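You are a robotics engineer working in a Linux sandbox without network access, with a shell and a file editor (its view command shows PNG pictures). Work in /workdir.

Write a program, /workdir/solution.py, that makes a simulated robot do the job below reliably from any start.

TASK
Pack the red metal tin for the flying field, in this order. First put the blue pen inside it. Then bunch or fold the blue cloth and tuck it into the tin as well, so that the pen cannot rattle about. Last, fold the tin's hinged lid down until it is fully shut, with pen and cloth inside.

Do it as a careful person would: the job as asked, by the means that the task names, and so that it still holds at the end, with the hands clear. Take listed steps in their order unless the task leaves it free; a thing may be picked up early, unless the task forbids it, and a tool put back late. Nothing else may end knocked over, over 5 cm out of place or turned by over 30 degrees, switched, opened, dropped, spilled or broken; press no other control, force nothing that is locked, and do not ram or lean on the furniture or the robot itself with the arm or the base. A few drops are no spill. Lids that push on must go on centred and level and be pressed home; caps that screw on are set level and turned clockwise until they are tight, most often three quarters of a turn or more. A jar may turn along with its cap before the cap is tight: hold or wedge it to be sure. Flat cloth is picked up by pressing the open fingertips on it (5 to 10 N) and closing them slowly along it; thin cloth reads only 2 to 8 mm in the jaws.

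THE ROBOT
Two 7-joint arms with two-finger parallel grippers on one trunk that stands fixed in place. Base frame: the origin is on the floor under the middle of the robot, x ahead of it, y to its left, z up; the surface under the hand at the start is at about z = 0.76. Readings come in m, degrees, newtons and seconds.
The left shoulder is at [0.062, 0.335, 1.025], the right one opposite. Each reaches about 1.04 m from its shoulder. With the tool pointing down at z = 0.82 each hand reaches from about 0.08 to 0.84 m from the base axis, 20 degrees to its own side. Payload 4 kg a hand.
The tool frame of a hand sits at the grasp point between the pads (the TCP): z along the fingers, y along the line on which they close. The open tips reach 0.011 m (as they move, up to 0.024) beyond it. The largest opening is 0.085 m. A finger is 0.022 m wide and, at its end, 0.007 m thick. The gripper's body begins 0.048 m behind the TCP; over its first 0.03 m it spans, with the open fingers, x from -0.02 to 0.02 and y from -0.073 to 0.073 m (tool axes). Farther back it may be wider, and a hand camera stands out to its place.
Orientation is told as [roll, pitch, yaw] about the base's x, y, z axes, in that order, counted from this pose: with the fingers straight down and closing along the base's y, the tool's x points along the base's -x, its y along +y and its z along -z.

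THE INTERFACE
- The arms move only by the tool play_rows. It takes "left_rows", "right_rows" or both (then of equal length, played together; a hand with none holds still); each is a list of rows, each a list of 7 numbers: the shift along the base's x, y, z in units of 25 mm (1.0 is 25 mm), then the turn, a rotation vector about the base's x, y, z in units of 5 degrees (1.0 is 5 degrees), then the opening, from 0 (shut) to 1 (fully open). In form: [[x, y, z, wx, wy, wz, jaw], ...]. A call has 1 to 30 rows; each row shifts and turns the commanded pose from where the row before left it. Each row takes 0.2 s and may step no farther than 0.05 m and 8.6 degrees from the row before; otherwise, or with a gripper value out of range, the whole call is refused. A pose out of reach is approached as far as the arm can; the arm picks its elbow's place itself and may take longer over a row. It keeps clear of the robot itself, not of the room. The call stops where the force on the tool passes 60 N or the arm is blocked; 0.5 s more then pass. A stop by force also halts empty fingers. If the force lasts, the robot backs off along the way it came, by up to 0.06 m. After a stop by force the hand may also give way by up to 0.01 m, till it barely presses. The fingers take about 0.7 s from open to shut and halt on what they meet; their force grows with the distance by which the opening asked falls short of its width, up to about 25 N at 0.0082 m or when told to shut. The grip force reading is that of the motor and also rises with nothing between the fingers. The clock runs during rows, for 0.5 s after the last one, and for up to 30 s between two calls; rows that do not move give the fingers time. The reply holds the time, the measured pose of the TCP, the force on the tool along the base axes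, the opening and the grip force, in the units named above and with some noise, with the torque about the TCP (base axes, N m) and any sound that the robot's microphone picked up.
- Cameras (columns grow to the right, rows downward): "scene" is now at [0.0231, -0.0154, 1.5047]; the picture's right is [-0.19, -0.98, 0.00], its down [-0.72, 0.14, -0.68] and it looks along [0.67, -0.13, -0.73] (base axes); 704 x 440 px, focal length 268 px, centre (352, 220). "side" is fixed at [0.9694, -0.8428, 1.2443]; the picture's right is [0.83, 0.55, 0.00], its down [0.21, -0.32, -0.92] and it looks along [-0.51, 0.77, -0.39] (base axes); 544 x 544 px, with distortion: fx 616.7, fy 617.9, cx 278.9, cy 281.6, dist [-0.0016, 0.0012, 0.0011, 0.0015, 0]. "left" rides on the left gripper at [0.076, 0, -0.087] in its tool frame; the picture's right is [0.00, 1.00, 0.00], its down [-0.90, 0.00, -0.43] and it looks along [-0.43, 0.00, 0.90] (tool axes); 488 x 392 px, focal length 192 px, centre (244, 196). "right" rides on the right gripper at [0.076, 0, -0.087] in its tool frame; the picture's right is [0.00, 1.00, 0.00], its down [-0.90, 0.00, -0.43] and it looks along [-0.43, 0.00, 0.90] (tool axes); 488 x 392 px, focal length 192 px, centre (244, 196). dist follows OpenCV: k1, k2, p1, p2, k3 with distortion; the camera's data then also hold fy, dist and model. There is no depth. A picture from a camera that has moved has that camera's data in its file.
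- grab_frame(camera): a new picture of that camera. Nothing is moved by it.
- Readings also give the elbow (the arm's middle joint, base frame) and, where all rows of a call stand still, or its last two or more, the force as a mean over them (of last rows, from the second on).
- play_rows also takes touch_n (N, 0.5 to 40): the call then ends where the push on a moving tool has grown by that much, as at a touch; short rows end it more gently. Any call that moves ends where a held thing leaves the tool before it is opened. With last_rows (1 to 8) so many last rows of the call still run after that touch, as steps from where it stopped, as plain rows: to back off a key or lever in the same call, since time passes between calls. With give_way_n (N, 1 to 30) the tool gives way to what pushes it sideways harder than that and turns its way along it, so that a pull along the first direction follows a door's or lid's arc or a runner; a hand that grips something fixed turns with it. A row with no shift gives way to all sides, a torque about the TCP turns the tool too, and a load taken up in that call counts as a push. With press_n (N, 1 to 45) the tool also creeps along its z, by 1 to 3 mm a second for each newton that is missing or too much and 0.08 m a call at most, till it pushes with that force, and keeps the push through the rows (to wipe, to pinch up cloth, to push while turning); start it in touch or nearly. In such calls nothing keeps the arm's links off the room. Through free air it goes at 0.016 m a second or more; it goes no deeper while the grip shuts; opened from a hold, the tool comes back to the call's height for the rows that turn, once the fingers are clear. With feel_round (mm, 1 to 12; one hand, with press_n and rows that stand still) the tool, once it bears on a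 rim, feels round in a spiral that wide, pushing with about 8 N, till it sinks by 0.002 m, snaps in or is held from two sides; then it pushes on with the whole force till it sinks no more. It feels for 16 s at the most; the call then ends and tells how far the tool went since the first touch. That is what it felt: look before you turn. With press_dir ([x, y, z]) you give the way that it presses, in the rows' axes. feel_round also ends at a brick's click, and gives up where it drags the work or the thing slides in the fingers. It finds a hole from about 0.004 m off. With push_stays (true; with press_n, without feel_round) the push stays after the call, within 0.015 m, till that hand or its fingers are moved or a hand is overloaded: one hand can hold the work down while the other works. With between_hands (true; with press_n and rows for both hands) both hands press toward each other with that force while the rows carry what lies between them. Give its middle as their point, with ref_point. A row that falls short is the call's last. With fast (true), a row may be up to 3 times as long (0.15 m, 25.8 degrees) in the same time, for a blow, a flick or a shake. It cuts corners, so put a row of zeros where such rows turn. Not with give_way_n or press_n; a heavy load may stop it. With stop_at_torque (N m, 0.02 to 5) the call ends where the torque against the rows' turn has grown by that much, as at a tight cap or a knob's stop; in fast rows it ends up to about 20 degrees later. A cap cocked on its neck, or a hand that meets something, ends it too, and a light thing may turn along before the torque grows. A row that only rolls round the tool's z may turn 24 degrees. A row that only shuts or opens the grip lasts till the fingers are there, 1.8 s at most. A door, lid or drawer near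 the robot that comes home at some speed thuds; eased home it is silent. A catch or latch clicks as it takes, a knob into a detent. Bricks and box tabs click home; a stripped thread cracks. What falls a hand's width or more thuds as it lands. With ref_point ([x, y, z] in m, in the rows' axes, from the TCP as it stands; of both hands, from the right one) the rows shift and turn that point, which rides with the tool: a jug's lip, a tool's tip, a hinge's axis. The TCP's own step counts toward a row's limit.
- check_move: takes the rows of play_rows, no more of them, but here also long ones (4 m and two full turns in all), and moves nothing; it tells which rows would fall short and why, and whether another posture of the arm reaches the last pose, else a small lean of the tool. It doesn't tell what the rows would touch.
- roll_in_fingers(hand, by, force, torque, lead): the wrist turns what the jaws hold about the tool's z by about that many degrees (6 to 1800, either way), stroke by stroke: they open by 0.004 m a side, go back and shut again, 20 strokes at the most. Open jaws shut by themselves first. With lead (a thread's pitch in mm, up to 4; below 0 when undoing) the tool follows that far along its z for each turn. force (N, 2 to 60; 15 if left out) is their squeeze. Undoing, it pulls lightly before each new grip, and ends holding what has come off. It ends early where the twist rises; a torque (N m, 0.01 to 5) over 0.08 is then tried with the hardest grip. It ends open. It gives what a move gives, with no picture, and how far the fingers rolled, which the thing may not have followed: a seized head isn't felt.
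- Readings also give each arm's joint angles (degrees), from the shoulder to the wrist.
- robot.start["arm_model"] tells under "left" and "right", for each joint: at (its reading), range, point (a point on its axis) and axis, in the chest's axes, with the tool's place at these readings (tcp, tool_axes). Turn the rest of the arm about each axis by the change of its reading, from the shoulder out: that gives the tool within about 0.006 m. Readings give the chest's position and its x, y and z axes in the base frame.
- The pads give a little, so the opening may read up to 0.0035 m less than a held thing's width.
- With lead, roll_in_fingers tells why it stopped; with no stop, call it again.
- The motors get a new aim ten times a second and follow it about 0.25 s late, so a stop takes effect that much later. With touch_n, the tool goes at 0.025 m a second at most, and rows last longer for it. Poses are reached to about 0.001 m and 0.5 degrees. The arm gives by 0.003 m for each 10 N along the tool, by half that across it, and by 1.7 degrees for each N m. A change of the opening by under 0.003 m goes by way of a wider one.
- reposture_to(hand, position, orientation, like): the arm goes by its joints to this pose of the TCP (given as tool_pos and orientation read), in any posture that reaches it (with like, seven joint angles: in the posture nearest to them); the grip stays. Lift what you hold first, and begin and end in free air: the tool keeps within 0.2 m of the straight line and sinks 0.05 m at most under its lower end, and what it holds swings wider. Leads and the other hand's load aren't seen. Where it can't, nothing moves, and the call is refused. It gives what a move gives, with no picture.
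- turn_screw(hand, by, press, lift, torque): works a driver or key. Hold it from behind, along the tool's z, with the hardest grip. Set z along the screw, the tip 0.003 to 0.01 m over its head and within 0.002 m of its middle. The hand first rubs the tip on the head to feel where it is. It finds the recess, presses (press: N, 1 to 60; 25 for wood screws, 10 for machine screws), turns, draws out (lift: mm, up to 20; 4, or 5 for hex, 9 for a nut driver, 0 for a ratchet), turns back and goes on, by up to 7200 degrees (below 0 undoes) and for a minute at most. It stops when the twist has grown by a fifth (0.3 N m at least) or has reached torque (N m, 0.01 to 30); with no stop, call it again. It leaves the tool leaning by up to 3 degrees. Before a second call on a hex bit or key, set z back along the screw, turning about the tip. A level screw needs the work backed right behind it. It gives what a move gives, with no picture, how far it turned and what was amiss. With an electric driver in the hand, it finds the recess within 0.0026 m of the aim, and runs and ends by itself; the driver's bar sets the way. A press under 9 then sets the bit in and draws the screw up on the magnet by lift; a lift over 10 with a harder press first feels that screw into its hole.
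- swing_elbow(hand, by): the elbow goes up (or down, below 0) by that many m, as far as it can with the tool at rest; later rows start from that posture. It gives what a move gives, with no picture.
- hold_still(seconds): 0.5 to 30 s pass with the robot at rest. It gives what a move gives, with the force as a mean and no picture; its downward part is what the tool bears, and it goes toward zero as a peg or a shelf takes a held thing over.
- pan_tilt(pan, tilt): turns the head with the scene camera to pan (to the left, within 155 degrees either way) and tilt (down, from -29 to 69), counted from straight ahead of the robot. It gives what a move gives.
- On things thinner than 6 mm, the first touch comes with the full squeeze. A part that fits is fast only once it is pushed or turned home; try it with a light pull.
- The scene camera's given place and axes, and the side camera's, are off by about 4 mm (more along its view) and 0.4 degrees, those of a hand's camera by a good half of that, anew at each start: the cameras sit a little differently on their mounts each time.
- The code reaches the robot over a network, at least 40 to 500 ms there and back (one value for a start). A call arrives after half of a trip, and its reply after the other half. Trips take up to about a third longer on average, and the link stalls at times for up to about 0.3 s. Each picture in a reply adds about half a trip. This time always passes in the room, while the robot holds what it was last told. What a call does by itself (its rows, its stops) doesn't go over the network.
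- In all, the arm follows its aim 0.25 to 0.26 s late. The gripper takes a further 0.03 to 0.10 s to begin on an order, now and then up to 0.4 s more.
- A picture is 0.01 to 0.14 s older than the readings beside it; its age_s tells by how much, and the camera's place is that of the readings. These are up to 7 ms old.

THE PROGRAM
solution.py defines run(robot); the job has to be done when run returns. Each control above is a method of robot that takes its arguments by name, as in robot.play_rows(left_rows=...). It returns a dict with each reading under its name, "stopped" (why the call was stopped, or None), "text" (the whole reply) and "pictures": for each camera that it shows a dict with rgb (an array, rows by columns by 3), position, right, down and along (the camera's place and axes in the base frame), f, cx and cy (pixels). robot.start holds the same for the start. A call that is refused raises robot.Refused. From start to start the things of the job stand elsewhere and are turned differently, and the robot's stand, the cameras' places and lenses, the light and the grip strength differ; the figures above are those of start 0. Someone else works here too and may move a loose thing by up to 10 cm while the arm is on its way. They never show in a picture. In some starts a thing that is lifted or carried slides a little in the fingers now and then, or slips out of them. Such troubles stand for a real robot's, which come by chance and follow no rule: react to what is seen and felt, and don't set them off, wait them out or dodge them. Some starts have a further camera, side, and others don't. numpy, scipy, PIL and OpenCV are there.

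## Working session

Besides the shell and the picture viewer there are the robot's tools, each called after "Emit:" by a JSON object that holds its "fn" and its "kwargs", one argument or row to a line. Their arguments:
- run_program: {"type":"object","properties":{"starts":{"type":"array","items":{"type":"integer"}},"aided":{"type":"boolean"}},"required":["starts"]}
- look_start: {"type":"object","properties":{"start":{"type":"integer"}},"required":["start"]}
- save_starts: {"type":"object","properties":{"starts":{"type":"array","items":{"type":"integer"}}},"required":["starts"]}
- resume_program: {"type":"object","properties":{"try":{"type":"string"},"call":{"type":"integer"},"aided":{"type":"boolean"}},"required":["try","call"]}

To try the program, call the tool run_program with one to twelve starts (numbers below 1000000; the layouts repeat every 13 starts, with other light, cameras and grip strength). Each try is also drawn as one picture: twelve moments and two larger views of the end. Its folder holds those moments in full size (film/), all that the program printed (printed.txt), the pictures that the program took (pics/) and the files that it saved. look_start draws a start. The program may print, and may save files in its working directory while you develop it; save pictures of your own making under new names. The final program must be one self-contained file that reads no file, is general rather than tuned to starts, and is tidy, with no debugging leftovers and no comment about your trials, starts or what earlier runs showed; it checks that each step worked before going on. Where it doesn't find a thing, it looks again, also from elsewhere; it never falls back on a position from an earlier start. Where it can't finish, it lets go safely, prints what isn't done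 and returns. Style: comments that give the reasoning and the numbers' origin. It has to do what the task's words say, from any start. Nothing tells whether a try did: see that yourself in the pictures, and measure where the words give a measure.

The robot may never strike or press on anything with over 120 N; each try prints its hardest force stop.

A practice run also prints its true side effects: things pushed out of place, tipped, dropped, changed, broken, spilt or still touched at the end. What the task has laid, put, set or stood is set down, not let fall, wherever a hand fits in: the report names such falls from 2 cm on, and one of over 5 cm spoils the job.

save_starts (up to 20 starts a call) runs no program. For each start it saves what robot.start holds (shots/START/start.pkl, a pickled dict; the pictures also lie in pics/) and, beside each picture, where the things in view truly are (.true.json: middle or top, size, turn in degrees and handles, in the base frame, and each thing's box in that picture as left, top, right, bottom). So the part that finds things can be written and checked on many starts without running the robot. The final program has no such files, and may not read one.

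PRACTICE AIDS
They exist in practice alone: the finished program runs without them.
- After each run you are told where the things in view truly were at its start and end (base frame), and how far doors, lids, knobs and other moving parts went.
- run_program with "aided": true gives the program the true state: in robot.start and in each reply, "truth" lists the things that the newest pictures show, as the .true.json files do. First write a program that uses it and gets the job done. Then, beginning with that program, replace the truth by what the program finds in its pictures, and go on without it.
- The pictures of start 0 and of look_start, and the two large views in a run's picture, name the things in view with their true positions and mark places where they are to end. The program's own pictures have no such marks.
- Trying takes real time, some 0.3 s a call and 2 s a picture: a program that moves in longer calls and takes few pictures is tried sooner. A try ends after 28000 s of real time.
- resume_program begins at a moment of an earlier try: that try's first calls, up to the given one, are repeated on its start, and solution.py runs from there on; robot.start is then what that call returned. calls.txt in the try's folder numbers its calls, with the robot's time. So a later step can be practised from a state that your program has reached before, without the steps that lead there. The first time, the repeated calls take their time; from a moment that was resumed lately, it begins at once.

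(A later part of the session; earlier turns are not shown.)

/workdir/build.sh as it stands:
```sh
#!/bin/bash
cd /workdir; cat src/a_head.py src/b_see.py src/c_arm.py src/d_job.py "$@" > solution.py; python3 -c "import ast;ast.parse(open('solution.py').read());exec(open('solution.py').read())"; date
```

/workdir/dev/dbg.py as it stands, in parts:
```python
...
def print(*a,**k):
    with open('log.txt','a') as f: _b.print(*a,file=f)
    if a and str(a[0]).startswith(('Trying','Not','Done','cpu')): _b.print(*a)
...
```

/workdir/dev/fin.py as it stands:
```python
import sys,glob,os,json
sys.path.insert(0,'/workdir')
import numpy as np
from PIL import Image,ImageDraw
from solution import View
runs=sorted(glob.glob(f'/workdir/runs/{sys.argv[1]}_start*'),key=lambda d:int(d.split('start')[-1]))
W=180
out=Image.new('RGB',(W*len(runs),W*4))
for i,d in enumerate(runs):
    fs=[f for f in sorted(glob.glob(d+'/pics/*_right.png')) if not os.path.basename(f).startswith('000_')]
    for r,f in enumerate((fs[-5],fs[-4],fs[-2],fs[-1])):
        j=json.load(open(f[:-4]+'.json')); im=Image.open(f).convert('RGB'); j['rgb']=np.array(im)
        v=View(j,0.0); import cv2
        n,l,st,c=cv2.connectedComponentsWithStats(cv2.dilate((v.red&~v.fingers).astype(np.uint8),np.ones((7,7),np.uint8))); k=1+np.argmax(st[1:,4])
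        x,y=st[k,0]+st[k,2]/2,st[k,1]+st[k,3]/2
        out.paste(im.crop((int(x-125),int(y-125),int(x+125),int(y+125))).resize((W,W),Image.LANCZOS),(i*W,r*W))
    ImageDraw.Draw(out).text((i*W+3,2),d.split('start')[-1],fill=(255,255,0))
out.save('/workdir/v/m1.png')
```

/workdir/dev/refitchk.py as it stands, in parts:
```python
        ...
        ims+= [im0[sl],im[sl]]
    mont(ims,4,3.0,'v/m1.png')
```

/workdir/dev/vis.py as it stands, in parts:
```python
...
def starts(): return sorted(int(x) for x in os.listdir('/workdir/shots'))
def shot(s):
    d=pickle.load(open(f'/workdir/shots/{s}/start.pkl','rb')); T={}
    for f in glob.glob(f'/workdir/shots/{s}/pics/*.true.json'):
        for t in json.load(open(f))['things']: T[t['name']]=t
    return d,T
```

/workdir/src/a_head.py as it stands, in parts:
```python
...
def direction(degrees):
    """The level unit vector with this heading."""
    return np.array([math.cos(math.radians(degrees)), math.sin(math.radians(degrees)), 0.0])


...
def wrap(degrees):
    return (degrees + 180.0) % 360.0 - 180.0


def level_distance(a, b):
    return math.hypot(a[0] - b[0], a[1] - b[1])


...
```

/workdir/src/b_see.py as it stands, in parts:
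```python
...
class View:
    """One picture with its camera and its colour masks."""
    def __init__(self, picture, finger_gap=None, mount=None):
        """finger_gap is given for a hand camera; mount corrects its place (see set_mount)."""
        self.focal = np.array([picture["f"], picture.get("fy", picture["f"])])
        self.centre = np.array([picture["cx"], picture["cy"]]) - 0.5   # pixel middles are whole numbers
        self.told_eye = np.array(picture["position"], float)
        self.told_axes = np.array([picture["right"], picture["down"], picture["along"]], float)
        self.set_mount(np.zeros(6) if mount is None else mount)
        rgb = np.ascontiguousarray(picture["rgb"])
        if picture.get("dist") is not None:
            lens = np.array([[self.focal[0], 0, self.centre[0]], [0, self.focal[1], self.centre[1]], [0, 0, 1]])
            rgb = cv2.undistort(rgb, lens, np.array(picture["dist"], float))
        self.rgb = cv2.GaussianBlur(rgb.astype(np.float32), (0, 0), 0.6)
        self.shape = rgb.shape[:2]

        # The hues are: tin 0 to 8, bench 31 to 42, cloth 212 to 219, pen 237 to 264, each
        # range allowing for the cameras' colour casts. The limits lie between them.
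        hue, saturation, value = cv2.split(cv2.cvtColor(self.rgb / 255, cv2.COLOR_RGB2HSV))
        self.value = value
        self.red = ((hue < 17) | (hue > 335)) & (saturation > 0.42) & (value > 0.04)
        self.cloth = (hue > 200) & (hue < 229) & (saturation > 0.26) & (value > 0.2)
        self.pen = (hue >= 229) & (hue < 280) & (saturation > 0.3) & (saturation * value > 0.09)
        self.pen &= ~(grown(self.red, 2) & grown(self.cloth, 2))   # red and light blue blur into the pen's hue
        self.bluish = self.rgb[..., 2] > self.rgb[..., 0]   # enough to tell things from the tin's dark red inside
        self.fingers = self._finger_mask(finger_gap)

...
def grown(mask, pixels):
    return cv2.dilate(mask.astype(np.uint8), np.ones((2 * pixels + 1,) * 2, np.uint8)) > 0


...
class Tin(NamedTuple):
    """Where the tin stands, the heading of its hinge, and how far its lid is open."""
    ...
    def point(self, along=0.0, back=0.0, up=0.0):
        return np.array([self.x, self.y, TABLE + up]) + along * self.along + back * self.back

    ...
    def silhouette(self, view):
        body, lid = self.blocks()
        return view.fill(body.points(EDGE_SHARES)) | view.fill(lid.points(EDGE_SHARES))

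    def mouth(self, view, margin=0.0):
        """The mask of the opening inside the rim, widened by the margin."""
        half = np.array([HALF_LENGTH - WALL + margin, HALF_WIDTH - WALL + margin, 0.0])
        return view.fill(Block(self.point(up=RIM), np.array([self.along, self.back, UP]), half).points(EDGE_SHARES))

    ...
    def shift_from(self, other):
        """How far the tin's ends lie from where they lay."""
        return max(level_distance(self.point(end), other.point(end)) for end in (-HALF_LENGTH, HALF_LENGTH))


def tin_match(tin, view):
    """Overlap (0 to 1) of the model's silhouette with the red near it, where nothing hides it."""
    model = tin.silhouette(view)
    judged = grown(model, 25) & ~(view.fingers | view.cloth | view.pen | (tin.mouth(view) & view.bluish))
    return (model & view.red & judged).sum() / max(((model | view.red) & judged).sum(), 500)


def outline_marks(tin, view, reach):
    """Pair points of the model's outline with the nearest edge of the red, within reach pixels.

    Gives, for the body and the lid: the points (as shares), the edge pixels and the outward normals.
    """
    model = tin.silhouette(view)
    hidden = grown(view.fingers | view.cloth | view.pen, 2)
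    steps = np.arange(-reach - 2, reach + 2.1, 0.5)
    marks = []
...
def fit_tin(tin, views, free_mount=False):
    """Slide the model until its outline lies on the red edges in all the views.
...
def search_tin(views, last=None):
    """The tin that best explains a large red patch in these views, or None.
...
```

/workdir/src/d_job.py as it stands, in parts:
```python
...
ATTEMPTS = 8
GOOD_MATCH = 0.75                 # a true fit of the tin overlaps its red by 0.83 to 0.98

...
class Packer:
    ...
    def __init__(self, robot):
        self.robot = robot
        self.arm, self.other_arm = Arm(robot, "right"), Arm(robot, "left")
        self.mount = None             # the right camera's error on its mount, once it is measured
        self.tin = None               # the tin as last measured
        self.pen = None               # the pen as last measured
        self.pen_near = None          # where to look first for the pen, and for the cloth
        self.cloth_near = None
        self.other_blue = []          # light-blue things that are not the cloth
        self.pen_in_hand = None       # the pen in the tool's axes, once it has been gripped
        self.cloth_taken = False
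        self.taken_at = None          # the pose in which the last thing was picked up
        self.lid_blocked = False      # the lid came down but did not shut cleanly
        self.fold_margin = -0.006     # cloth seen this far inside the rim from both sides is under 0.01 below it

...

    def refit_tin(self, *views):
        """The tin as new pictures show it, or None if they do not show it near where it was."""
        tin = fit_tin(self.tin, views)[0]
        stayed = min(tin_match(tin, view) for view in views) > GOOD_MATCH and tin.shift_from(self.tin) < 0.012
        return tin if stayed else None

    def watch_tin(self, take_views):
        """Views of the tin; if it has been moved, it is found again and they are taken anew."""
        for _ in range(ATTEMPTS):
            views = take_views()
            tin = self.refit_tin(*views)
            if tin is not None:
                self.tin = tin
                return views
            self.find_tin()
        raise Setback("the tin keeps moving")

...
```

```bash
cd /workdir && cat > dev/matchchk.py <<'E'
import sys,glob,json,os,pickle
os.environ['OMP_NUM_THREADS']='1'; os.environ['OPENBLAS_NUM_THREADS']='1'
sys.path.insert(0,'/workdir')
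exec(''.join(open(f'/workdir/src/{n}.py').read() for n in('a_head','b_see')))
from PIL import Image
from multiprocessing import Pool
cv2.setNumThreads(1)
def load(f,gap,mount=None):
    j=json.load(open(f[:-4]+'.json')); j['rgb']=np.array(Image.open(f).convert('RGB')); return View(j,gap,mount)
def measures(t,v):
    model=t.silhouette(v)
    judged = grown(model, 25) & ~(v.fingers | v.cloth | v.pen | (t.mouth(v) & v.bluish))
    den=max(((model | v.red) & judged).sum(), 500)
    return [(model&r&judged).sum()/den for r in (v.red,grown(v.red,2),grown(v.red,3))]
def one(d):
    rng=np.random.default_rng(1)
    fs=[f for f in sorted(glob.glob(d+'/pics/*_right.png')) if not os.path.basename(f).startswith('000')]
    vs=[load(f,0.085) for f in fs[:2]]
    tin=search_tin(vs); tin,mount=fit_tin(tin,vs,free_mount=True)
    out=[]
    for f in fs[2:]:
        v=load(f,0.018,mount)
        if level_distance(v.eye,tin.point())>0.17: continue
        b=tin._replace(lid=0.0) if f in fs[-2:] else tin
        t=fit_tin(b,[v])[0]
        out.append((f,0.0,t.shift_from(b),*measures(t,v)))
        for by in (0.02,0.03,0.045,0.07):
          for a in (0,180,rng.uniform(0,360)):
            s=by*direction(b.yaw+a); w=b._replace(x=b.x+s[0],y=b.y+s[1])
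            t=fit_tin(w,[v])[0]
            out.append((f,by,t.shift_from(w),*measures(t,v)))
    return out
ds=sorted(glob.glob('/workdir/runs/03[78]_start*'))
with Pool(os.cpu_count()) as p: res=sum(p.map(one,ds),[])
pickle.dump(res,open('/workdir/dev/matchchk.pkl','wb'))
E
nproc; time python3 dev/matchchk.py && python3 - <<'E'
import pickle,numpy as np
r=pickle.load(open('/workdir/dev/matchchk.pkl','rb'))
t=[x for x in r if x[1]==0]
for x in sorted(t,key=lambda x:x[3])[:25]: print(x[0][14:],np.round(x[2:],3))
print('max shift',sorted(round(x[2],4) for x in t)[-6:], len(t))
for by in (0.02,0.03,0.045,0.07):
    w=np.array([x[2:] for x in r if x[1]==by])
    print(by,len(w),[ '%.2f'%np.mean((w[:,0]<0.012)&(w[:,k]>th)) for k,th in((1,.75),(1,.65),(2,.75),(2,.8),(3,.75),(3,.8),(3,.85))])
E
```

```text
2
038_start65009/pics/083_right.png [0.001 0.734 0.878 0.912]
038_start65009/pics/068_right.png [0.001 0.74  0.881 0.911]
038_start65009/pics/076_right.png [0.001 0.745 0.879 0.912]
038_start65009/pics/091_right.png [0.001 0.753 0.893 0.925]
038_start26003/pics/071_right.png [0.001 0.755 0.84  0.851]
038_start13001/pics/083_right.png [0.003 0.78  0.953 0.977]
038_start39005/pics/071_right.png [0.002 0.796 0.94  0.964]
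037_start2602/pics/068_right.png [0.003 0.801 0.945 0.969]
037_start3904/pics/070_right.png [0.002 0.804 0.928 0.954]
037_start1300/pics/075_right.png [0.001 0.805 0.936 0.963]
038_start52007/pics/095_right.png [0.003 0.807 0.951 0.973]
037_start5206/pics/075_right.png [0.001 0.813 0.982 0.996]
038_start52007/pics/070_right.png [0.001 0.815 0.916 0.935]
038_start52007/pics/078_right.png [0.002 0.816 0.946 0.975]
038_start52007/pics/083_right.png [0.001 0.824 0.923 0.941]
038_start78011/pics/071_right.png [0.002 0.824 0.967 0.983]
038_start26003/pics/084_right.png [0.001 0.825 0.938 0.958]
037_start7810/pics/072_right.png [0.001 0.828 0.958 0.983]
038_start52007/pics/090_right.png [0.002 0.83  0.959 0.983]
038_start13001/pics/070_right.png [0.002 0.832 0.921 0.933]
038_start13001/pics/078_right.png [0.002 0.836 0.952 0.969]
038_start65009/pics/086_right.png [0.    0.839 0.958 0.974]
038_start13001/pics/065_right.png [0.001 0.843 0.95  0.968]
038_start65009/pics/071_right.png [0.001 0.848 0.969 0.979]
038_start65009/pics/063_right.png [0.001 0.85  0.955 0.976]
max shift [0.0036, 0.0036, 0.0038, 0.0041, 0.0046, 0.0051] 157
0.02 471 ['0.13', '0.26', '0.20', '0.11', '0.22', '0.13', '0.04']
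0.03 471 ['0.11', '0.32', '0.18', '0.07', '0.21', '0.09', '0.04']
0.045 471 ['0.05', '0.20', '0.06', '0.03', '0.06', '0.03', '0.02']
0.07 471 ['0.03', '0.06', '0.04', '0.03', '0.04', '0.03', '0.02']
real	1m35.843s
user	2m59.147s
sys	0m1.367s
```

```bash
cd /workdir && python3 - <<'E'
import pickle,numpy as np
r=pickle.load(open('/workdir/dev/matchchk.pkl','rb'))
for x in r:
    if x[1]>=0.045 and x[2]<0.012 and x[4]>0.8: print(x[0][14:],x[1],np.round(x[2:],3))
E
python3 dev/refitchk.py runs/038_start26003 071 066 
```

```text
037_start1300/pics/039_right.png 0.045 [0.002 0.828 0.863 0.871]
037_start1300/pics/039_right.png 0.07 [0.002 0.826 0.86  0.868]
037_start1300/pics/093_right.png 0.045 [0.005 0.778 0.81  0.81 ]
037_start2602/pics/035_right.png 0.045 [0.001 0.817 0.849 0.858]
037_start2602/pics/035_right.png 0.07 [0.001 0.814 0.845 0.854]
037_start3904/pics/034_right.png 0.045 [0.002 0.867 0.9   0.906]
037_start3904/pics/034_right.png 0.07 [0.002 0.861 0.892 0.897]
037_start3904/pics/086_right.png 0.045 [0.009 0.783 0.812 0.813]
037_start5206/pics/039_right.png 0.045 [0.003 0.904 0.935 0.94 ]
037_start5206/pics/039_right.png 0.07 [0.003 0.892 0.921 0.926]
037_start6508/pics/034_right.png 0.045 [0.002 0.818 0.85  0.859]
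037_start6508/pics/034_right.png 0.07 [0.002 0.816 0.849 0.858]
037_start7810/pics/035_right.png 0.045 [0.002 0.833 0.868 0.875]
037_start7810/pics/035_right.png 0.07 [0.003 0.828 0.86  0.868]
037_start9112/pics/034_right.png 0.045 [0.001 0.863 0.891 0.899]
037_start9112/pics/034_right.png 0.07 [0.001 0.856 0.885 0.893]
038_start13001/pics/034_right.png 0.045 [0.001 0.805 0.84  0.849]
038_start13001/pics/034_right.png 0.07 [0.001 0.803 0.838 0.847]
038_start26003/pics/035_right.png 0.045 [0.002 0.785 0.819 0.829]
038_start26003/pics/035_right.png 0.07 [0.002 0.784 0.817 0.827]
038_start39005/pics/034_right.png 0.045 [0.001 0.833 0.868 0.876]
038_start39005/pics/034_right.png 0.07 [0.002 0.828 0.862 0.87 ]
038_start52007/pics/034_right.png 0.045 [0.002 0.876 0.909 0.915]
038_start52007/pics/034_right.png 0.07 [0.002 0.868 0.9   0.906]
038_start65009/pics/035_right.png 0.045 [0.002 0.852 0.885 0.892]
038_start65009/pics/035_right.png 0.07 [0.002 0.85  0.882 0.889]
038_start78011/pics/035_right.png 0.045 [0.002 0.85  0.882 0.888]
038_start78011/pics/035_right.png 0.07 [0.002 0.845 0.876 0.882]
Tin(x=0.37373943288005795, y=0.032783357268009156, yaw=209.45191390428147, lid=100.33695181642436) [-0.00243007 -0.00070788 -0.00036349  0.14421877 -0.2712515  -0.05484185]
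015_right.png z 1.092 match0 0.00 match 0.00 shift 0.0000 lid 100.3
017_right.png z 1.092 match0 0.00 match 0.00 shift 0.0000 lid 100.3
020_right.png z 0.984 match0 0.00 match 0.00 shift 0.0000 lid 100.3
022_right.png z 0.919 match0 0.00 match 0.00 shift 0.0000 lid 100.3
033_right.png z 1.065 match0 0.89 match 0.88 shift 0.0012 lid 100.0
035_right.png z 0.988 match0 0.93 match 0.94 shift 0.0025 lid 102.3
042_right.png z 1.073 match0 0.95 match 0.94 shift 0.0023 lid 100.1
044_right.png z 1.138 match0 0.93 match 0.96 shift 0.0035 lid 102.8
047_right.png z 0.981 match0 0.00 match 0.00 shift 0.0000 lid 100.3
056_right.png z 1.070 match0 0.94 match 0.92 shift 0.0023 lid 99.9
058_right.png z 0.991 match0 0.95 match 0.95 shift 0.0021 lid 102.1
066_right.png z 1.087 match0 0.86 match 0.86 shift 0.0020 lid 101.2
069_right.png z 1.087 match0 0.92 match 0.91 shift 0.0014 lid 100.6
071_right.png z 0.991 match0 0.76 match 0.76 shift 0.0015 lid 100.3
079_right.png z 1.086 match0 0.87 match 0.87 shift 0.0021 lid 101.4
081_right.png z 1.085 match0 0.91 match 0.91 shift 0.0006 lid 101.0
084_right.png z 1.101 match0 0.82 match 0.82 shift 0.0007 lid 100.8
099_right.png z 1.087 match0 0.67 match 0.84 shift 0.0064 lid 69.0
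101_right.png z 1.086 match0 0.59 match 0.60 shift 0.0027 lid 100.3
```

View /workdir/v/m1.png

```text
read_image /workdir/v/m1.png failed: ret.returncode=1, ret.stderr=b'convert: the picture is 4884x732 pixels; each side may be at most 4096\n'
```

```bash
cd /workdir && sed -i "s/mont(ims,4,3.0,/mont(ims,4,1.3,/" dev/refitchk.py && python3 dev/refitchk.py runs/038_start26003 071 066 >/dev/null
```

```text
(no output)
```

View /workdir/v/m1.png

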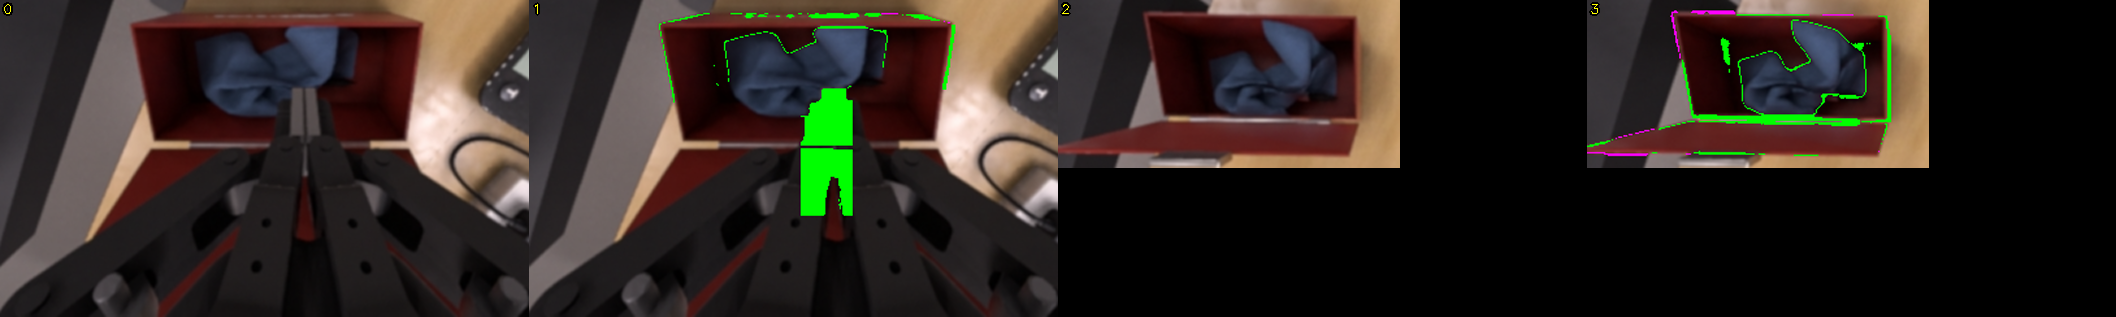

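```bash
cd /workdir && python3 dev/fin.py 038 && ls dev shots | head -80
```

```text
dev:
base0.py
dbg.py
e1.py
e2.py
e3.py
fin.py
fit.py
matchchk.pkl
matchchk.py
near.py
penlen.py
reach.py
refitchk.py
shutchk.py
t1.py
t2.py
vis.py
x0.py
x1.py
x2.py
x3.py
x4.py
x5.py
x6.py
x7.py
x8.py

shots:
0
1
10
100049
1040
11
12
13
14
15
16
17
18
19
2
20
200050
2041
21
22
23
24
25
26
27
28
29
3
30
300051
3042
31
32
33
34
35
36
37
38
39
4
400052
4043
5
500053
5044
6
600054
60045
7
700055
```

View /workdir/v/m1.png

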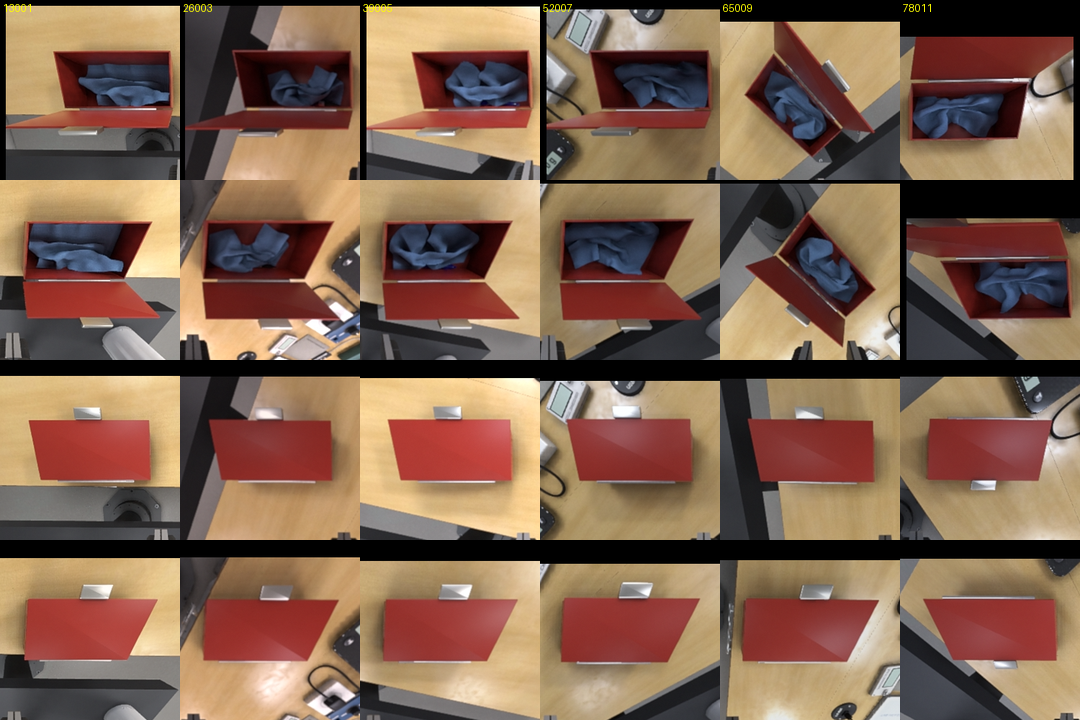

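```bash
cd /workdir && cp -r src old/src_final_a && python3 - <<'E'
import re
p='src/a_head.py'; s=open(p).read()
old="""        self.cloth = (hue > 200)"""
new="""        self.near_red = grown(self.red, 2)
        self.cloth = (hue > 200)"""
assert old in s; s=s.replace(old,new)
old="~(grown(self.red, 2) & grown(self.cloth, 2))"
assert old in s; s=s.replace(old,"~(self.near_red & grown(self.cloth, 2))")
open(p,'w').write(s)
p='src/b_see.py'; s=open(p).read()
old=s[s.index("def tin_match"):s.index("def outline_marks")]
new='''def tin_match(tin, view):
    """Overlap (0 to 1) of the model's silhouette with the red near it, where nothing hides it.

    Pixels next to red count as red, which bridges the bright hinge and the blur around the cloth.
    """
    model = tin.silhouette(view)
    judged = grown(model, 25) & ~(view.fingers | view.cloth | view.pen | (tin.mouth(view) & view.bluish))
    return (model & view.near_red & judged).sum() / max(((model | view.red) & judged).sum(), 500)


'''
s=s.replace(old,new); open(p,'w').write(s)
p='src/d_job.py'; s=open(p).read()
old="GOOD_MATCH = 0.75                 # a true fit of the tin overlaps its red by 0.83 to 0.98"
assert old in s
s=s.replace(old,"GOOD_MATCH = 0.8                  # a true fit of the tin overlaps its red by 0.88 or more")
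old="""        self.pen = None               # the pen as last measured
"""
new="""        self.least_match = GOOD_MATCH  # the overlap that counts as seeing it still in its place
        self.pen = None               # the pen as last measured
"""
assert old in s; s=s.replace(old,new)
old=s[s.index("    def refit_tin"):s.index("    def watch_tin")]
new='''    def refit_tin(self, *views):
        """The tin as new pictures show it, or None if they do not show it near where it was."""
        tin = fit_tin(self.tin, views)[0]
        if min(tin_match(tin, view) for view in views) > self.least_match and tin.shift_from(self.tin) < 0.012:
            return tin
        # A moved tin raises the alarm once, but a sheen on its lid would each time, so each alarm lowers the bar.
        self.least_match -= 0.03
        return None

'''
s=s.replace(old,new); open(p,'w').write(s)
E
./build.sh; diff old/final_a.py solution.py; cat dev/t1.py | head -60
```

```text
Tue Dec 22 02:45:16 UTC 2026
import sys,time;sys.path+=['dev','.']
from vis import shot,starts
exec(open('src/a_head.py').read()+open('src/b_see.py').read())
bad=0;E={}
for s in starts()[int(sys.argv[1]):int(sys.argv[2])]:
    d,T=shot(s); t=T['battery tin']; tt=Tin(*t['centre'][:2],t['yaw'],102)
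    line=f'{s}:'
    for c in('scene','right','left'):
        v=View(d['pictures'][c],None if c=='scene' else 0.085)
        t0=time.time(); tin,m=search_tin(v); dt=time.time()-t0
        if tin: line+=f' | {c[0]} m{m:.2f}/{tin_match(tt,v):.2f} e{tin.shift_from(tt)*1000:.0f} l{tin.lid:.0f}'
        else: line+=f' | {c[0]} none'
        P=find_pens(v); pt=T.get('blue pen')
        line+=' P'+','.join(f"{p.likeness:.1f}@{level_distance(p.middle,pt['centre'])*1000:.0f}" for p in P) if pt else ' P?'
        C=find_cloths(v)
        line+=' C'+','.join(f"{p.area*1000:.0f}@{level_distance(p.middle,T['lint-free cloth']['centre'])*1000:.0f}" for p in C)
    print(line,f'{dt:.1f}s')Traceback (most recent call last):
  File "<stdin>", line 6, in <module>
AssertionError
```

```bash
cd /workdir && grep -n "self.cloth = (hue" src/*.py; grep -n "pictures$" src/*.py
```

```text
src/b_see.py:25:        self.cloth = (hue > 200) & (hue < 229) & (saturation > 0.26) & (value > 0.2)
src/a_head.py:21:BENCH_EDGE = 0.265                # x of its near edge, measured in the head camera's pictures
src/b_see.py:1:# ---------------------------------------------------------------- pictures
```

```bash
cd /workdir && python3 - <<'E'
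p='src/b_see.py'; s=open(p).read()
old="""        self.cloth = (hue > 200)"""
new="""        self.near_red = grown(self.red, 2)
        self.cloth = (hue > 200)"""
assert old in s; s=s.replace(old,new)
old="~(grown(self.red, 2) & grown(self.cloth, 2))"
assert old in s; s=s.replace(old,"~(self.near_red & grown(self.cloth, 2))")
old=s[s.index("def tin_match"):s.index("def outline_marks")]
new='''def tin_match(tin, view):
    """Overlap (0 to 1) of the model's silhouette with the red near it, where nothing hides it.

    Pixels next to red count as red, which bridges the bright hinge and the blur around the cloth.
    """
    model = tin.silhouette(view)
    judged = grown(model, 25) & ~(view.fingers | view.cloth | view.pen | (tin.mouth(view) & view.bluish))
    return (model & view.near_red & judged).sum() / max(((model | view.red) & judged).sum(), 500)


'''
s=s.replace(old,new); open(p,'w').write(s)
p='src/d_job.py'; s=open(p).read()
old="GOOD_MATCH = 0.75                 # a true fit of the tin overlaps its red by 0.83 to 0.98"
assert old in s
s=s.replace(old,"GOOD_MATCH = 0.8                  # a true fit of the tin overlaps its red by 0.88 or more")
old="""        self.pen = None               # the pen as last measured
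"""
new="""        self.least_match = GOOD_MATCH   # the overlap that counts as seeing it still in its place
        self.pen = None               # the pen as last measured
"""
assert old in s; s=s.replace(old,new)
old=s[s.index("    def refit_tin"):s.index("    def watch_tin")]
new='''    def refit_tin(self, *views):
        """The tin as new pictures show it, or None if they do not show it near where it was."""
        tin = fit_tin(self.tin, views)[0]
        if min(tin_match(tin, view) for view in views) > self.least_match and tin.shift_from(self.tin) < 0.012:
            return tin
        # A moved tin raises the alarm once, but a sheen on its lid would each time, so each alarm lowers the bar.
        self.least_match -= 0.03
        return None

'''
s=s.replace(old,new); open(p,'w').write(s)
E
./build.sh; diff old/final_a.py solution.py
cat > dev/t3.py <<'E'
import sys,time,glob,json,os
os.environ['OMP_NUM_THREADS']='1'; os.environ['OPENBLAS_NUM_THREADS']='1'
sys.path+=['dev','.']
from vis import shot,starts
src=sys.argv[1]
exec(open(src+'/a_head.py').read()+open(src+'/b_see.py').read())
from PIL import Image
cv2.setNumThreads(1)
E=[]
for s in starts():
    d,T=shot(s); t=T['battery tin']; tt=Tin(*t['centre'][:2],t['yaw'],102)
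    tin=search_tin([View(d['pictures']['scene'])])
    E.append((s,round(level_distance(tin.point(),tt.point())*1000) if tin else None,round(wrap(tin.yaw-tt.yaw)) if tin else None))
print(src,'head: worst',sorted(E,key=lambda e:-(e[1] or 999))[:6],'flipped',[e for e in E if abs(e[2] or 0)>15])
def load(f,gap,mount=None):
    j=json.load(open(f[:-4]+'.json')); j['rgb']=np.array(Image.open(f).convert('RGB')); return View(j,gap,mount)
for d in sorted(glob.glob('runs/03[3-8]_start*')):
    fs=[f for f in sorted(glob.glob(d+'/pics/*_right.png')) if not os.path.basename(f).startswith('000')]
    if len(fs)<4: continue
    vs=[load(f,0.085) for f in fs[:2]]
    tin=search_tin(vs); tin,mount=fit_tin(tin,vs,free_mount=True)
    # the packed and the shut tin, searched anew from the corner views
    a=[load(f,0.018,mount) for f in fs[-5:-3]]; b=[load(f,0.0,mount) for f in fs[-2:]]
    ta,tb=search_tin(a,tin),search_tin(b,tin)
    print(d[5:],'%.4f %.4f %.1f m %.2f'%(tin.x,tin.y,tin.yaw,min(tin_match(tin,v) for v in vs)),'| %.0f mm lid %.0f m %.2f'%(1000*ta.shift_from(tin),ta.lid,min(tin_match(ta,v) for v in a)),'| %.0f mm lid %.1f m %.2f'%(1000*tb.shift_from(tin),tb.lid,min(tin_match(tb,v) for v in b)))
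E
(python3 dev/t3.py src > /tmp/new.txt 2>&1 &  python3 dev/t3.py old/src_final_a > /tmp/old.txt 2>&1; wait); cat /tmp/old.txt /tmp/new.txt
```

```text
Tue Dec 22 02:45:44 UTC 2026
153a154
>         self.near_red = grown(self.red, 2)
156c157
<         self.pen &= ~(grown(self.red, 2) & grown(self.cloth, 2))   # red and light blue blur into the pen's hue
---
>         self.pen &= ~(self.near_red & grown(self.cloth, 2))   # red and light blue blur into the pen's hue
324c325,328
<     """Overlap (0 to 1) of the model's silhouette with the red near it, where nothing hides it."""
---
>     """Overlap (0 to 1) of the model's silhouette with the red near it, where nothing hides it.
> 
>     Pixels next to red count as red, which bridges the bright hinge and the blur around the cloth.
>     """
327c331
<     return (model & view.red & judged).sum() / max(((model | view.red) & judged).sum(), 500)
---
>     return (model & view.near_red & judged).sum() / max(((model | view.red) & judged).sum(), 500)
723c727
< GOOD_MATCH = 0.75                 # a true fit of the tin overlaps its red by 0.83 to 0.98
---
> GOOD_MATCH = 0.8                  # a true fit of the tin overlaps its red by 0.88 or more
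760a765
>         self.least_match = GOOD_MATCH   # the overlap that counts as seeing it still in its place
844,845c849,853
<         stayed = min(tin_match(tin, view) for view in views) > GOOD_MATCH and tin.shift_from(self.tin) < 0.012
<         return tin if stayed else None
---
>         if min(tin_match(tin, view) for view in views) > self.least_match and tin.shift_from(self.tin) < 0.012:
>             return tin
>         # A moved tin raises the alarm once, but a sheen on its lid would each time, so each alarm lowers the bar.
>         self.least_match -= 0.03
>         return None
old/src_final_a head: worst [(6, 0, 0), (22, 16, 0), (12, 12, 0), (33, 12, -1), (13, 10, -1), (36, 10, 0)] flipped []
033_start15 0.4514 0.0342 162.9 m 0.94 | 1 mm lid 102 m 0.87 | 1 mm lid 0.6 m 0.97
033_start16 0.3739 0.0335 209.9 m 0.92 | 1 mm lid 102 m 0.89 | 3 mm lid 102.4 m 0.90
033_start17 0.3920 -0.1536 199.1 m 0.92 | 1 mm lid 102 m 0.87 | 1 mm lid 1.5 m 0.96
033_start19 0.4385 -0.0463 229.1 m 0.93 | 3 mm lid 100 m 0.86 | 1 mm lid -0.1 m 0.97
033_start22 0.3862 0.0250 183.4 m 0.94 | 1 mm lid 101 m 0.88 | 0 mm lid 1.1 m 0.97
033_start23 0.4643 0.0815 215.9 m 0.93 | 1 mm lid 102 m 0.87 | 1 mm lid 1.0 m 0.96
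034_start16 0.3756 0.0331 210.1 m 0.91 | 26 mm lid 102 m 0.83 | 26 mm lid 0.6 m 0.96
035_start28 0.4512 0.0341 162.9 m 0.94 | 1 mm lid 101 m 0.85 | 2 mm lid 0.9 m 0.96
035_start29 0.3735 0.0339 209.7 m 0.93 | 1 mm lid 102 m 0.86 | 1 mm lid 0.2 m 0.97
035_start35 0.3856 0.0255 183.6 m 0.94 | 2 mm lid 102 m 0.89 | 1 mm lid 1.0 m 0.97
035_start36 0.4650 0.0816 215.8 m 0.94 | 2 mm lid 102 m 0.91 | 1 mm lid 1.9 m 0.96
036_start25 0.4182 -0.0090 -8.3 m 0.95 | 1 mm lid 2 m 0.98 | 2 mm lid 0.8 m 0.96
036_start27 0.3306 -0.0872 91.0 m 0.94 | 196 mm lid -87 m 0.91 | 1 mm lid -0.3 m 0.97
036_start37 0.4204 0.0922 324.8 m 0.95 | 2 mm lid 1 m 0.98 | 2 mm lid 0.4 m 0.95
037_start1300 0.3688 -0.0596 -9.4 m 0.95 | 1 mm lid 100 m 0.86 | 2 mm lid 1.0 m 0.96
037_start2602 0.4512 0.0340 163.1 m 0.94 | 4 mm lid 102 m 0.85 | 5 mm lid 0.2 m 0.96
037_start3904 0.3915 -0.1540 199.4 m 0.94 | 2 mm lid 102 m 0.84 | 2 mm lid 1.8 m 0.95
037_start5206 0.4390 -0.0468 229.3 m 0.92 | 1 mm lid 101 m 0.85 | 3 mm lid 0.4 m 0.97
037_start6508 0.3920 -0.1875 82.5 m 0.96 | 0 mm lid 101 m 0.85 | 1 mm lid 0.7 m 0.97
037_start7810 0.4657 0.0813 215.7 m 0.93 | 1 mm lid 101 m 0.86 | 1 mm lid 1.2 m 0.97
037_start9112 0.4172 -0.0103 -8.3 m 0.95 | 3 mm lid 103 m 0.87 | 3 mm lid 0.9 m 0.97
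038_start13001 0.3310 -0.0867 90.7 m 0.94 | 2 mm lid 101 m 0.82 | 1 mm lid 0.8 m 0.96
038_start26003 0.3737 0.0328 209.5 m 0.93 | 0 mm lid 101 m 0.87 | 1 mm lid 2.6 m 0.97
038_start39005 0.4244 -0.0681 103.6 m 0.94 | 2 mm lid 102 m 0.85 | 0 mm lid 1.7 m 0.96
038_start52007 0.5009 -0.1594 48.8 m 0.95 | 2 mm lid 101 m 0.83 | 1 mm lid 0.4 m 0.95
038_start65009 0.3852 0.0254 183.8 m 0.94 | 0 mm lid 101 m 0.84 | 1 mm lid 1.0 m 0.96
038_start78011 0.4201 0.0918 325.0 m 0.95 | 2 mm lid 104 m 0.84 | 1 mm lid -0.2 m 0.96
src head: worst [(22, 16, 0), (12, 12, 0), (33, 12, -1), (13, 10, -1), (36, 10, 0), (0, 9, 0)] flipped []
033_start15 0.4514 0.0342 162.9 m 0.99 | 1 mm lid 102 m 0.98 | 1 mm lid 0.6 m 0.99
033_start16 0.3739 0.0335 209.9 m 0.99 | 1 mm lid 102 m 0.97 | 3 mm lid 102.4 m 0.99
033_start17 0.3920 -0.1536 199.1 m 0.99 | 1 mm lid 102 m 0.97 | 1 mm lid 1.5 m 1.00
033_start19 0.4386 -0.0464 229.1 m 0.99 | 2 mm lid 103 m 0.92 | 1 mm lid -0.1 m 0.99
033_start22 0.3862 0.0250 183.4 m 0.98 | 1 mm lid 101 m 0.97 | 0 mm lid 1.1 m 0.99
033_start23 0.4643 0.0815 215.9 m 0.99 | 1 mm lid 102 m 0.98 | 1 mm lid 1.2 m 0.99
034_start16 0.3756 0.0331 210.1 m 0.99 | 26 mm lid 102 m 0.97 | 26 mm lid 0.7 m 0.99
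035_start28 0.4512 0.0341 162.9 m 1.00 | 1 mm lid 102 m 0.94 | 2 mm lid 0.9 m 0.99
035_start29 0.3735 0.0339 209.7 m 0.99 | 1 mm lid 102 m 0.98 | 1 mm lid 0.2 m 0.99
035_start35 0.3856 0.0255 183.6 m 0.99 | 1 mm lid 102 m 0.97 | 1 mm lid 1.0 m 0.99
035_start36 0.4650 0.0816 215.8 m 0.99 | 2 mm lid 102 m 0.99 | 1 mm lid 2.0 m 0.99
036_start25 0.4182 -0.0090 351.7 m 0.99 | 1 mm lid 2 m 1.00 | 2 mm lid 0.8 m 0.99
036_start27 0.3306 -0.0872 91.0 m 0.98 | 1 mm lid 0 m 0.94 | 1 mm lid -0.3 m 1.00
036_start37 0.4204 0.0922 324.8 m 0.99 | 2 mm lid 1 m 1.00 | 2 mm lid 0.4 m 0.99
037_start1300 0.3688 -0.0596 -9.4 m 0.99 | 1 mm lid 100 m 0.94 | 2 mm lid 1.0 m 0.99
037_start2602 0.4512 0.0340 163.1 m 0.99 | 4 mm lid 102 m 0.97 | 5 mm lid 0.2 m 0.99
037_start3904 0.3915 -0.1540 199.4 m 0.99 | 2 mm lid 102 m 0.96 | 2 mm lid 1.8 m 0.98
037_start5206 0.4390 -0.0468 229.3 m 0.99 | 1 mm lid 101 m 0.94 | 3 mm lid 0.4 m 0.99
037_start6508 0.3920 -0.1875 82.5 m 0.99 | 0 mm lid 102 m 0.98 | 1 mm lid 0.7 m 1.00
037_start7810 0.4656 0.0813 215.7 m 0.98 | 1 mm lid 102 m 0.98 | 1 mm lid 1.3 m 0.99
037_start9112 0.4172 -0.0103 -8.3 m 0.99 | 3 mm lid 103 m 0.95 | 3 mm lid 0.9 m 1.00
038_start13001 0.3310 -0.0867 90.7 m 0.98 | 2 mm lid 101 m 0.95 | 1 mm lid 0.9 m 0.99
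038_start26003 0.3737 0.0328 209.5 m 0.98 | 0 mm lid 101 m 0.96 | 1 mm lid 2.6 m 0.99
038_start39005 0.4244 -0.0681 103.6 m 1.00 | 2 mm lid 102 m 0.97 | 0 mm lid 1.7 m 0.99
038_start52007 0.5009 -0.1594 48.8 m 1.00 | 2 mm lid 101 m 0.96 | 1 mm lid 0.4 m 1.00
038_start65009 0.3852 0.0254 183.8 m 0.99 | 0 mm lid 101 m 0.96 | 1 mm lid 1.0 m 0.99
038_start78011 0.4201 0.0918 325.0 m 1.00 | 2 mm lid 104 m 0.93 | 1 mm lid -0.2 m 1.00
```

```bash
cd /workdir && for d in runs/033_start15 runs/033_start17 runs/033_start19 runs/033_start22 runs/035_start28 runs/035_start35 runs/036_start25 runs/036_start27 runs/036_start37; do echo $d; grep -n "touch_n" $d/log.txt | tail -2 | cut -c1-260; done; cat dev/dbg.py | head -60
```

```text
runs/033_start15
runs/033_start17
runs/033_start19
runs/033_start22
runs/035_start28
runs/035_start35
runs/036_start25
runs/036_start27
runs/036_start37


# ======== development hooks
import pickle, time as _time, builtins as _b
def print(*a,**k):
    with open('log.txt','a') as f: _b.print(*a,file=f)
    if a and str(a[0]).startswith(('Trying','Not','Done','cpu')): _b.print(*a)
_T={}
def _short(name):
    t=_T.get(name)
    if not t: return ''
    if 'corners' in t and 'battery tin' in _T:
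        b=_T['battery tin']; L=Tin(b['centre'][0],b['centre'][1],b['yaw'],0).local(np.array([t['centre']]+t['corners']))
        return 'cloth:'+' '.join('%d,%d,%d'%tuple(np.round(r*1000)) for r in L)+f" top{round((t['top_z']-TABLE)*1000)}"
    return f"{name[-5:]}:{t['centre']}"+''.join(f" {k}={t[k]}" for k in('yaw','tilt','now','top_z') if k in t)
class _Spy:
    def __init__(s,r):
        s._r=r; s.start=r.start; s.Refused=r.Refused; s.n=0
        for t in r.start.get('truth') or []: _T[t['name']]=t
    def __getattr__(s,name):
        f=getattr(s._r,name)
        def g(**k):
            rep=f(**k); s.n+=1
            for t in rep.get('truth') or []: _T[t['name']]=t
            import inspect
            who='<'.join(fr.function for fr in inspect.stack(0)[1:7] if fr.function not in('_play','run','_run0','w','<module>','<listcomp>','<genexpr>') and 'solution' in fr.filename)
            h='left' if ('left_rows' in k or k.get('hand')=='left') else 'right'
            if name=='grab_frame':
                print(f"#{s.n} pic {k['camera']} {who}",*[_short(n) for n in('blue pen','battery tin','battery tin lid','lint-free cloth')])
            elif name=='check_move': print(f"#{s.n} check",rep['text'])
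            else:
                print(f"#{s.n} t{rep['time']} {who} {h[0]}",rep[h+'_tool_pos'],[round(x) for x in rep[h+'_orientation']],'F',rep[h+'_wrist_force'],'g',rep[h+'_finger_gap'],round(rep[h+'_finger_force']),[round(x) for x in rep[h+'_joint angles']],(rep['stopped'] or '').replace('the force on the tool changed by as much as was asked; the commanded pose now lies on the row\'s line, as far along as the tool got','TOUCH'),rep.get('heard') or '')
            return rep
        return g
def _fmt(x):
    if isinstance(x,Tin): return f"Tin({x.x:.4f},{x.y:.4f},{x.yaw:.1f},{x.lid:.1f})"
    if isinstance(x,Pen): return f"Pen(mid {np.round(x.middle,4)},{heading(-x.tipward):.1f},{x.likeness:.2f})"
    if isinstance(x,Cloth): return f"Cloth({np.round(x.middle,3)},{heading(x.lengthwise):.0f},L{x.length:.3f},A{x.area:.4f},{x.whole})"
    if isinstance(x,list) and len(x)>2 and isinstance(x[0],tuple): return f'{len(x)}x'+_fmt(np.round(np.mean(x,0),3))
    if isinstance(x,(list,tuple)): return '['+' '.join(_fmt(y) for y in x)+']'
    if isinstance(x,np.ndarray): return str(np.round(x,4))
    if isinstance(x,float): return f'{x:.4f}'
    return str(x)[:60]
def _wrap(cls,name,after):
    if not hasattr(cls,name): return
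    f=getattr(cls,name)
    def w(self,*a,**k):
        r=f(self,*a,**k); print('   =>',name,after(self,a,r)); return r
    setattr(cls,name,w)
_wrap(Packer,'find_tin',lambda s,a,r:_fmt(s.tin)+_fmt(s.mount))
_wrap(Packer,'refit_tin',lambda s,a,r:_fmt(r)+' match '+' '.join('%.2f'%tin_match(r or s.tin,v) for v in a))
_wrap(Packer,'find_pen',lambda s,a,r:_fmt(s.pen))
_wrap(Packer,'cloth_in',lambda s,a,r:_fmt(r))
_wrap(Packer,'see_held_pen',lambda s,a,r:_fmt(s.pen_in_hand))
for _n in('pen_shows_in_tin','overhang','lid_is_shut','cloth_share','lid_angle','survey_cloth'): _wrap(Packer,_n,lambda s,a,r:_fmt(r))
_fp=find_pens
def find_pens(*a,**k):
    r=_fp(*a,**k); print('   => pens',_fmt(r)); return r
_cs,_cr=cloth_share,cloth_on_rim
def cloth_share(*a):
```

```bash
cd /workdir && sed -i "s#runs/0\[23\]\*_start\*#runs/03[3-9]_start*#" dev/t4.py && python3 dev/t4.py; for d in runs/02[5-9]_start* runs/03[0-6]_start*; do grep -H "feel<press_lid" $d/log.txt 2>/dev/null | cut -c1-200; done
```

```text
('038_start26003', 2.6, 1, np.float64(0.99))
('035_start36', 1.9, 1, np.float64(0.99))
('037_start3904', 1.8, 2, np.float64(0.98))
('038_start39005', 1.6, 1, np.float64(0.99))
('033_start17', 1.5, 1, np.float64(1.0))
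('037_start7810', 1.3, 1, np.float64(0.99))
('033_start22', 1.1, 0, np.float64(0.99))
('035_start35', 1.0, 1, np.float64(0.99))
('037_start1300', 1.0, 2, np.float64(0.99))
('038_start65009', 1.0, 1, np.float64(0.99))
('035_start28', 0.9, 2, np.float64(0.99))
('037_start9112', 0.9, 3, np.float64(1.0))
25 0.852 0.6676046734408022
runs/029_start8/log.txt:#43 t224.1 feel<press_lid<shut_lid<persist r [0.413, -0.1912, 0.8533] [0, 0, -98] F [-0.7, -0.3, 0.3] g 0.0001 31 [-11, 34, -46, 114, 34, 46, 28] stopped in row 12 (right hand)
runs/030_start3/log.txt:#42 t201.6 feel<press_lid<shut_lid<persist r [0.3642, 0.0521, 0.8532] [0, 0, -150] F [0.6, -0.5, 0.1] g 0.0 21 [31, 41, -33, 93, 26, 54, -44] stopped in row 12 (right hand): TO
runs/031_start3/log.txt:#21 t153.3 feel<press_lid<shut_lid<persist r [0.3647, 0.0513, 0.8544] [0, 0, -151] F [-1.0, -0.6, 0.7] g 0.0001 23 [33, 40, -29, 93, 23, 54, -41] stopped in row 12 (right hand)
runs/032_start3/log.txt:#21 t154.1 feel<press_lid<shut_lid<persist r [0.3644, 0.0524, 0.8543] [0, 0, -151] F [-0.1, -0.7, 2.5] g 0.0001 21 [34, 40, -29, 93, 23, 53, -41] stopped in row 12 (right hand)
runs/032_start3/log.txt:#66 t270.5 feel<press_lid<shut_lid<persist r [0.3636, 0.0491, 0.8533] [0, 0, -151] F [0.1, -0.1, 1.0] g 0.0 21 [32, 40, -30, 94, 24, 53, -42] stopped in row 12 (right hand): TO
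runs/033_start15/log.txt:#35 t106.9 feel<press_lid<shut_lid<persist r [0.4591, 0.052, 0.8536] [0, 0, 163] F [-0.8, -0.6, 0.3] g 0.0001 20 [37, 44, -12, 78, 10, 59, -68] stopped in row 12 (right hand):
runs/033_start17/log.txt:#52 t155.8 feel<press_lid<shut_lid<persist r [0.3842, -0.1333, 0.8534] [0, 0, -161] F [-0.2, -0.6, 1.4] g 0.0 24 [2, 32, -41, 114, 30, 45, -41] stopped in row 11 (right hand):
runs/033_start19/log.txt:#47 t138.6 feel<press_lid<shut_lid<persist r [0.4213, -0.0341, 0.8532] [0, 0, -131] F [0.0, -0.8, 0.4] g 0.0 29 [26, 36, -21, 98, 16, 50, -4] stopped in row 12 (right hand): T
runs/033_start22/log.txt:#66 t187.4 feel<press_lid<shut_lid<persist r [0.3852, 0.0462, 0.8534] [0, 0, -176] F [0.2, -0.1, 0.4] g 0.0002 22 [25, 44, -40, 91, 32, 57, -72] stopped in row 12 (right hand)
runs/033_start23/log.txt:#56 t160.3 feel<press_lid<shut_lid<persist r [0.4546, 0.0981, 0.8534] [0, 0, -144] F [0.9, 0.2, 1.0] g 0.0 14 [44, 47, -7, 72, 6, 61, -16] stopped in row 12 (right hand): TOUC
runs/034_start16/log.txt:#39 t167.0 feel<press_lid<shut_lid<persist r [0.3657, 0.0526, 0.8534] [0, 0, -149] F [-0.8, -0.1, 1.4] g 0.0001 21 [26, 45, -44, 92, 35, 58, -50] stopped in row 12 (right hand
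runs/034_start16/log.txt:#67 t241.6 feel<press_lid<shut_lid<persist r [0.3676, 0.0474, 0.8533] [0, 0, -149] F [0.4, -0.1, 1.2] g 0.0001 21 [27, 42, -38, 94, 30, 55, -44] stopped in row 12 (right hand)
runs/034_start16/log.txt:#95 t317.6 feel<press_lid<shut_lid<persist r [0.3688, 0.0436, 0.8534] [0, 0, -149] F [-0.4, 0.3, 0.4] g 0.0002 21 [29, 41, -35, 94, 27, 54, -42] stopped in row 12 (right hand)
runs/034_start16/log.txt:#123 t392.1 feel<press_lid<shut_lid<persist r [0.3716, 0.0417, 0.8535] [0, 0, -149] F [-0.5, 0.5, 1.1] g 0.0 20 [30, 40, -32, 94, 26, 54, -40] stopped in row 12 (right hand): 
runs/034_start16/log.txt:#161 t487.2 feel<press_lid<shut_lid<persist r [0.3717, 0.0367, 0.8535] [0, 0, -148] F [-0.9, 0.5, 0.9] g 0.0 21 [29, 40, -33, 95, 26, 53, -40] stopped in row 12 (right hand): 
runs/034_start16/log.txt:#189 t561.4 feel<press_lid<shut_lid<persist r [0.3729, 0.0357, 0.8533] [0, 0, -148] F [0.4, 0.5, 1.3] g 0.0 22 [29, 40, -32, 95, 25, 53, -39] stopped in row 12 (right hand): T
runs/034_start16/log.txt:#257 t720.2 feel<press_lid<shut_lid<persist r [0.3774, 0.0327, 0.8533] [0, 0, -148] F [0.2, -1.0, 0.5] g 0.0 21 [31, 39, -28, 95, 22, 52, -35] stopped in row 12 (right hand): 
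runs/034_start16/log.txt:#325 t878.0 feel<press_lid<shut_lid<persist r [0.378, 0.0299, 0.8534] [0, 0, -148] F [-0.7, -0.5, 1.4] g 0.0 21 [31, 39, -28, 95, 22, 52, -34] stopped in row 12 (right hand): 
runs/035_start28/log.txt:#56 t166.9 feel<press_lid<shut_lid<persist r [0.4576, 0.0506, 0.8536] [0, 0, 163] F [-0.3, 0.5, 1.0] g 0.0 10 [32, 45, -21, 79, 17, 59, -73] stopped in row 12 (right hand): TO
runs/035_start29/log.txt:#45 t130.6 feel<press_lid<shut_lid<persist r [0.3612, 0.0517, 0.8535] [0, 0, -150] F [0.0, 0.2, 1.3] g 0.0 14 [26, 43, -42, 94, 34, 56, -50] stopped in row 12 (right hand): TO
runs/035_start35/log.txt:#85 t247.2 feel<press_lid<shut_lid<persist r [0.385, 0.0473, 0.8535] [0, 0, -176] F [-0.5, 1.0, 0.2] g 0.0001 23 [27, 43, -37, 91, 29, 56, -70] stopped in row 12 (right hand):
runs/035_start36/log.txt:#52 t156.4 feel<press_lid<shut_lid<persist r [0.4547, 0.0983, 0.8533] [0, 0, -144] F [-0.9, -0.5, 0.7] g 0.0002 29 [44, 47, -7, 72, 6, 62, -15] stopped in row 12 (right hand):
runs/036_start25/log.txt:#93 t228.8 feel<press_lid<_p<shut_lid<persist r [0.4153, -0.0255, 0.8535] [1, 0, 171] F [-0.3, 0.2, 1.3] g 0.0 15 [29, 36, -17, 97, 13, 50, -62] stopped in row 12 (right hand)
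runs/036_start27/log.txt:#111 t303.6 feel<press_lid<_p<shut_lid<persist r [0.3517, -0.0873, 0.8534] [0, 0, -89] F [0.2, -0.9, 1.1] g 0.0 18 [4, 36, -52, 114, 39, 49, 13] stopped in row 11 (right hand)
runs/036_start37/log.txt:#94 t237.6 feel<press_lid<_p<shut_lid<persist r [0.4095, 0.0766, 0.8534] [0, 0, 145] F [0.3, -0.6, 0.7] g 0.0001 29 [41, 42, -14, 83, 11, 56, -93] stopped in row 12 (right han
```

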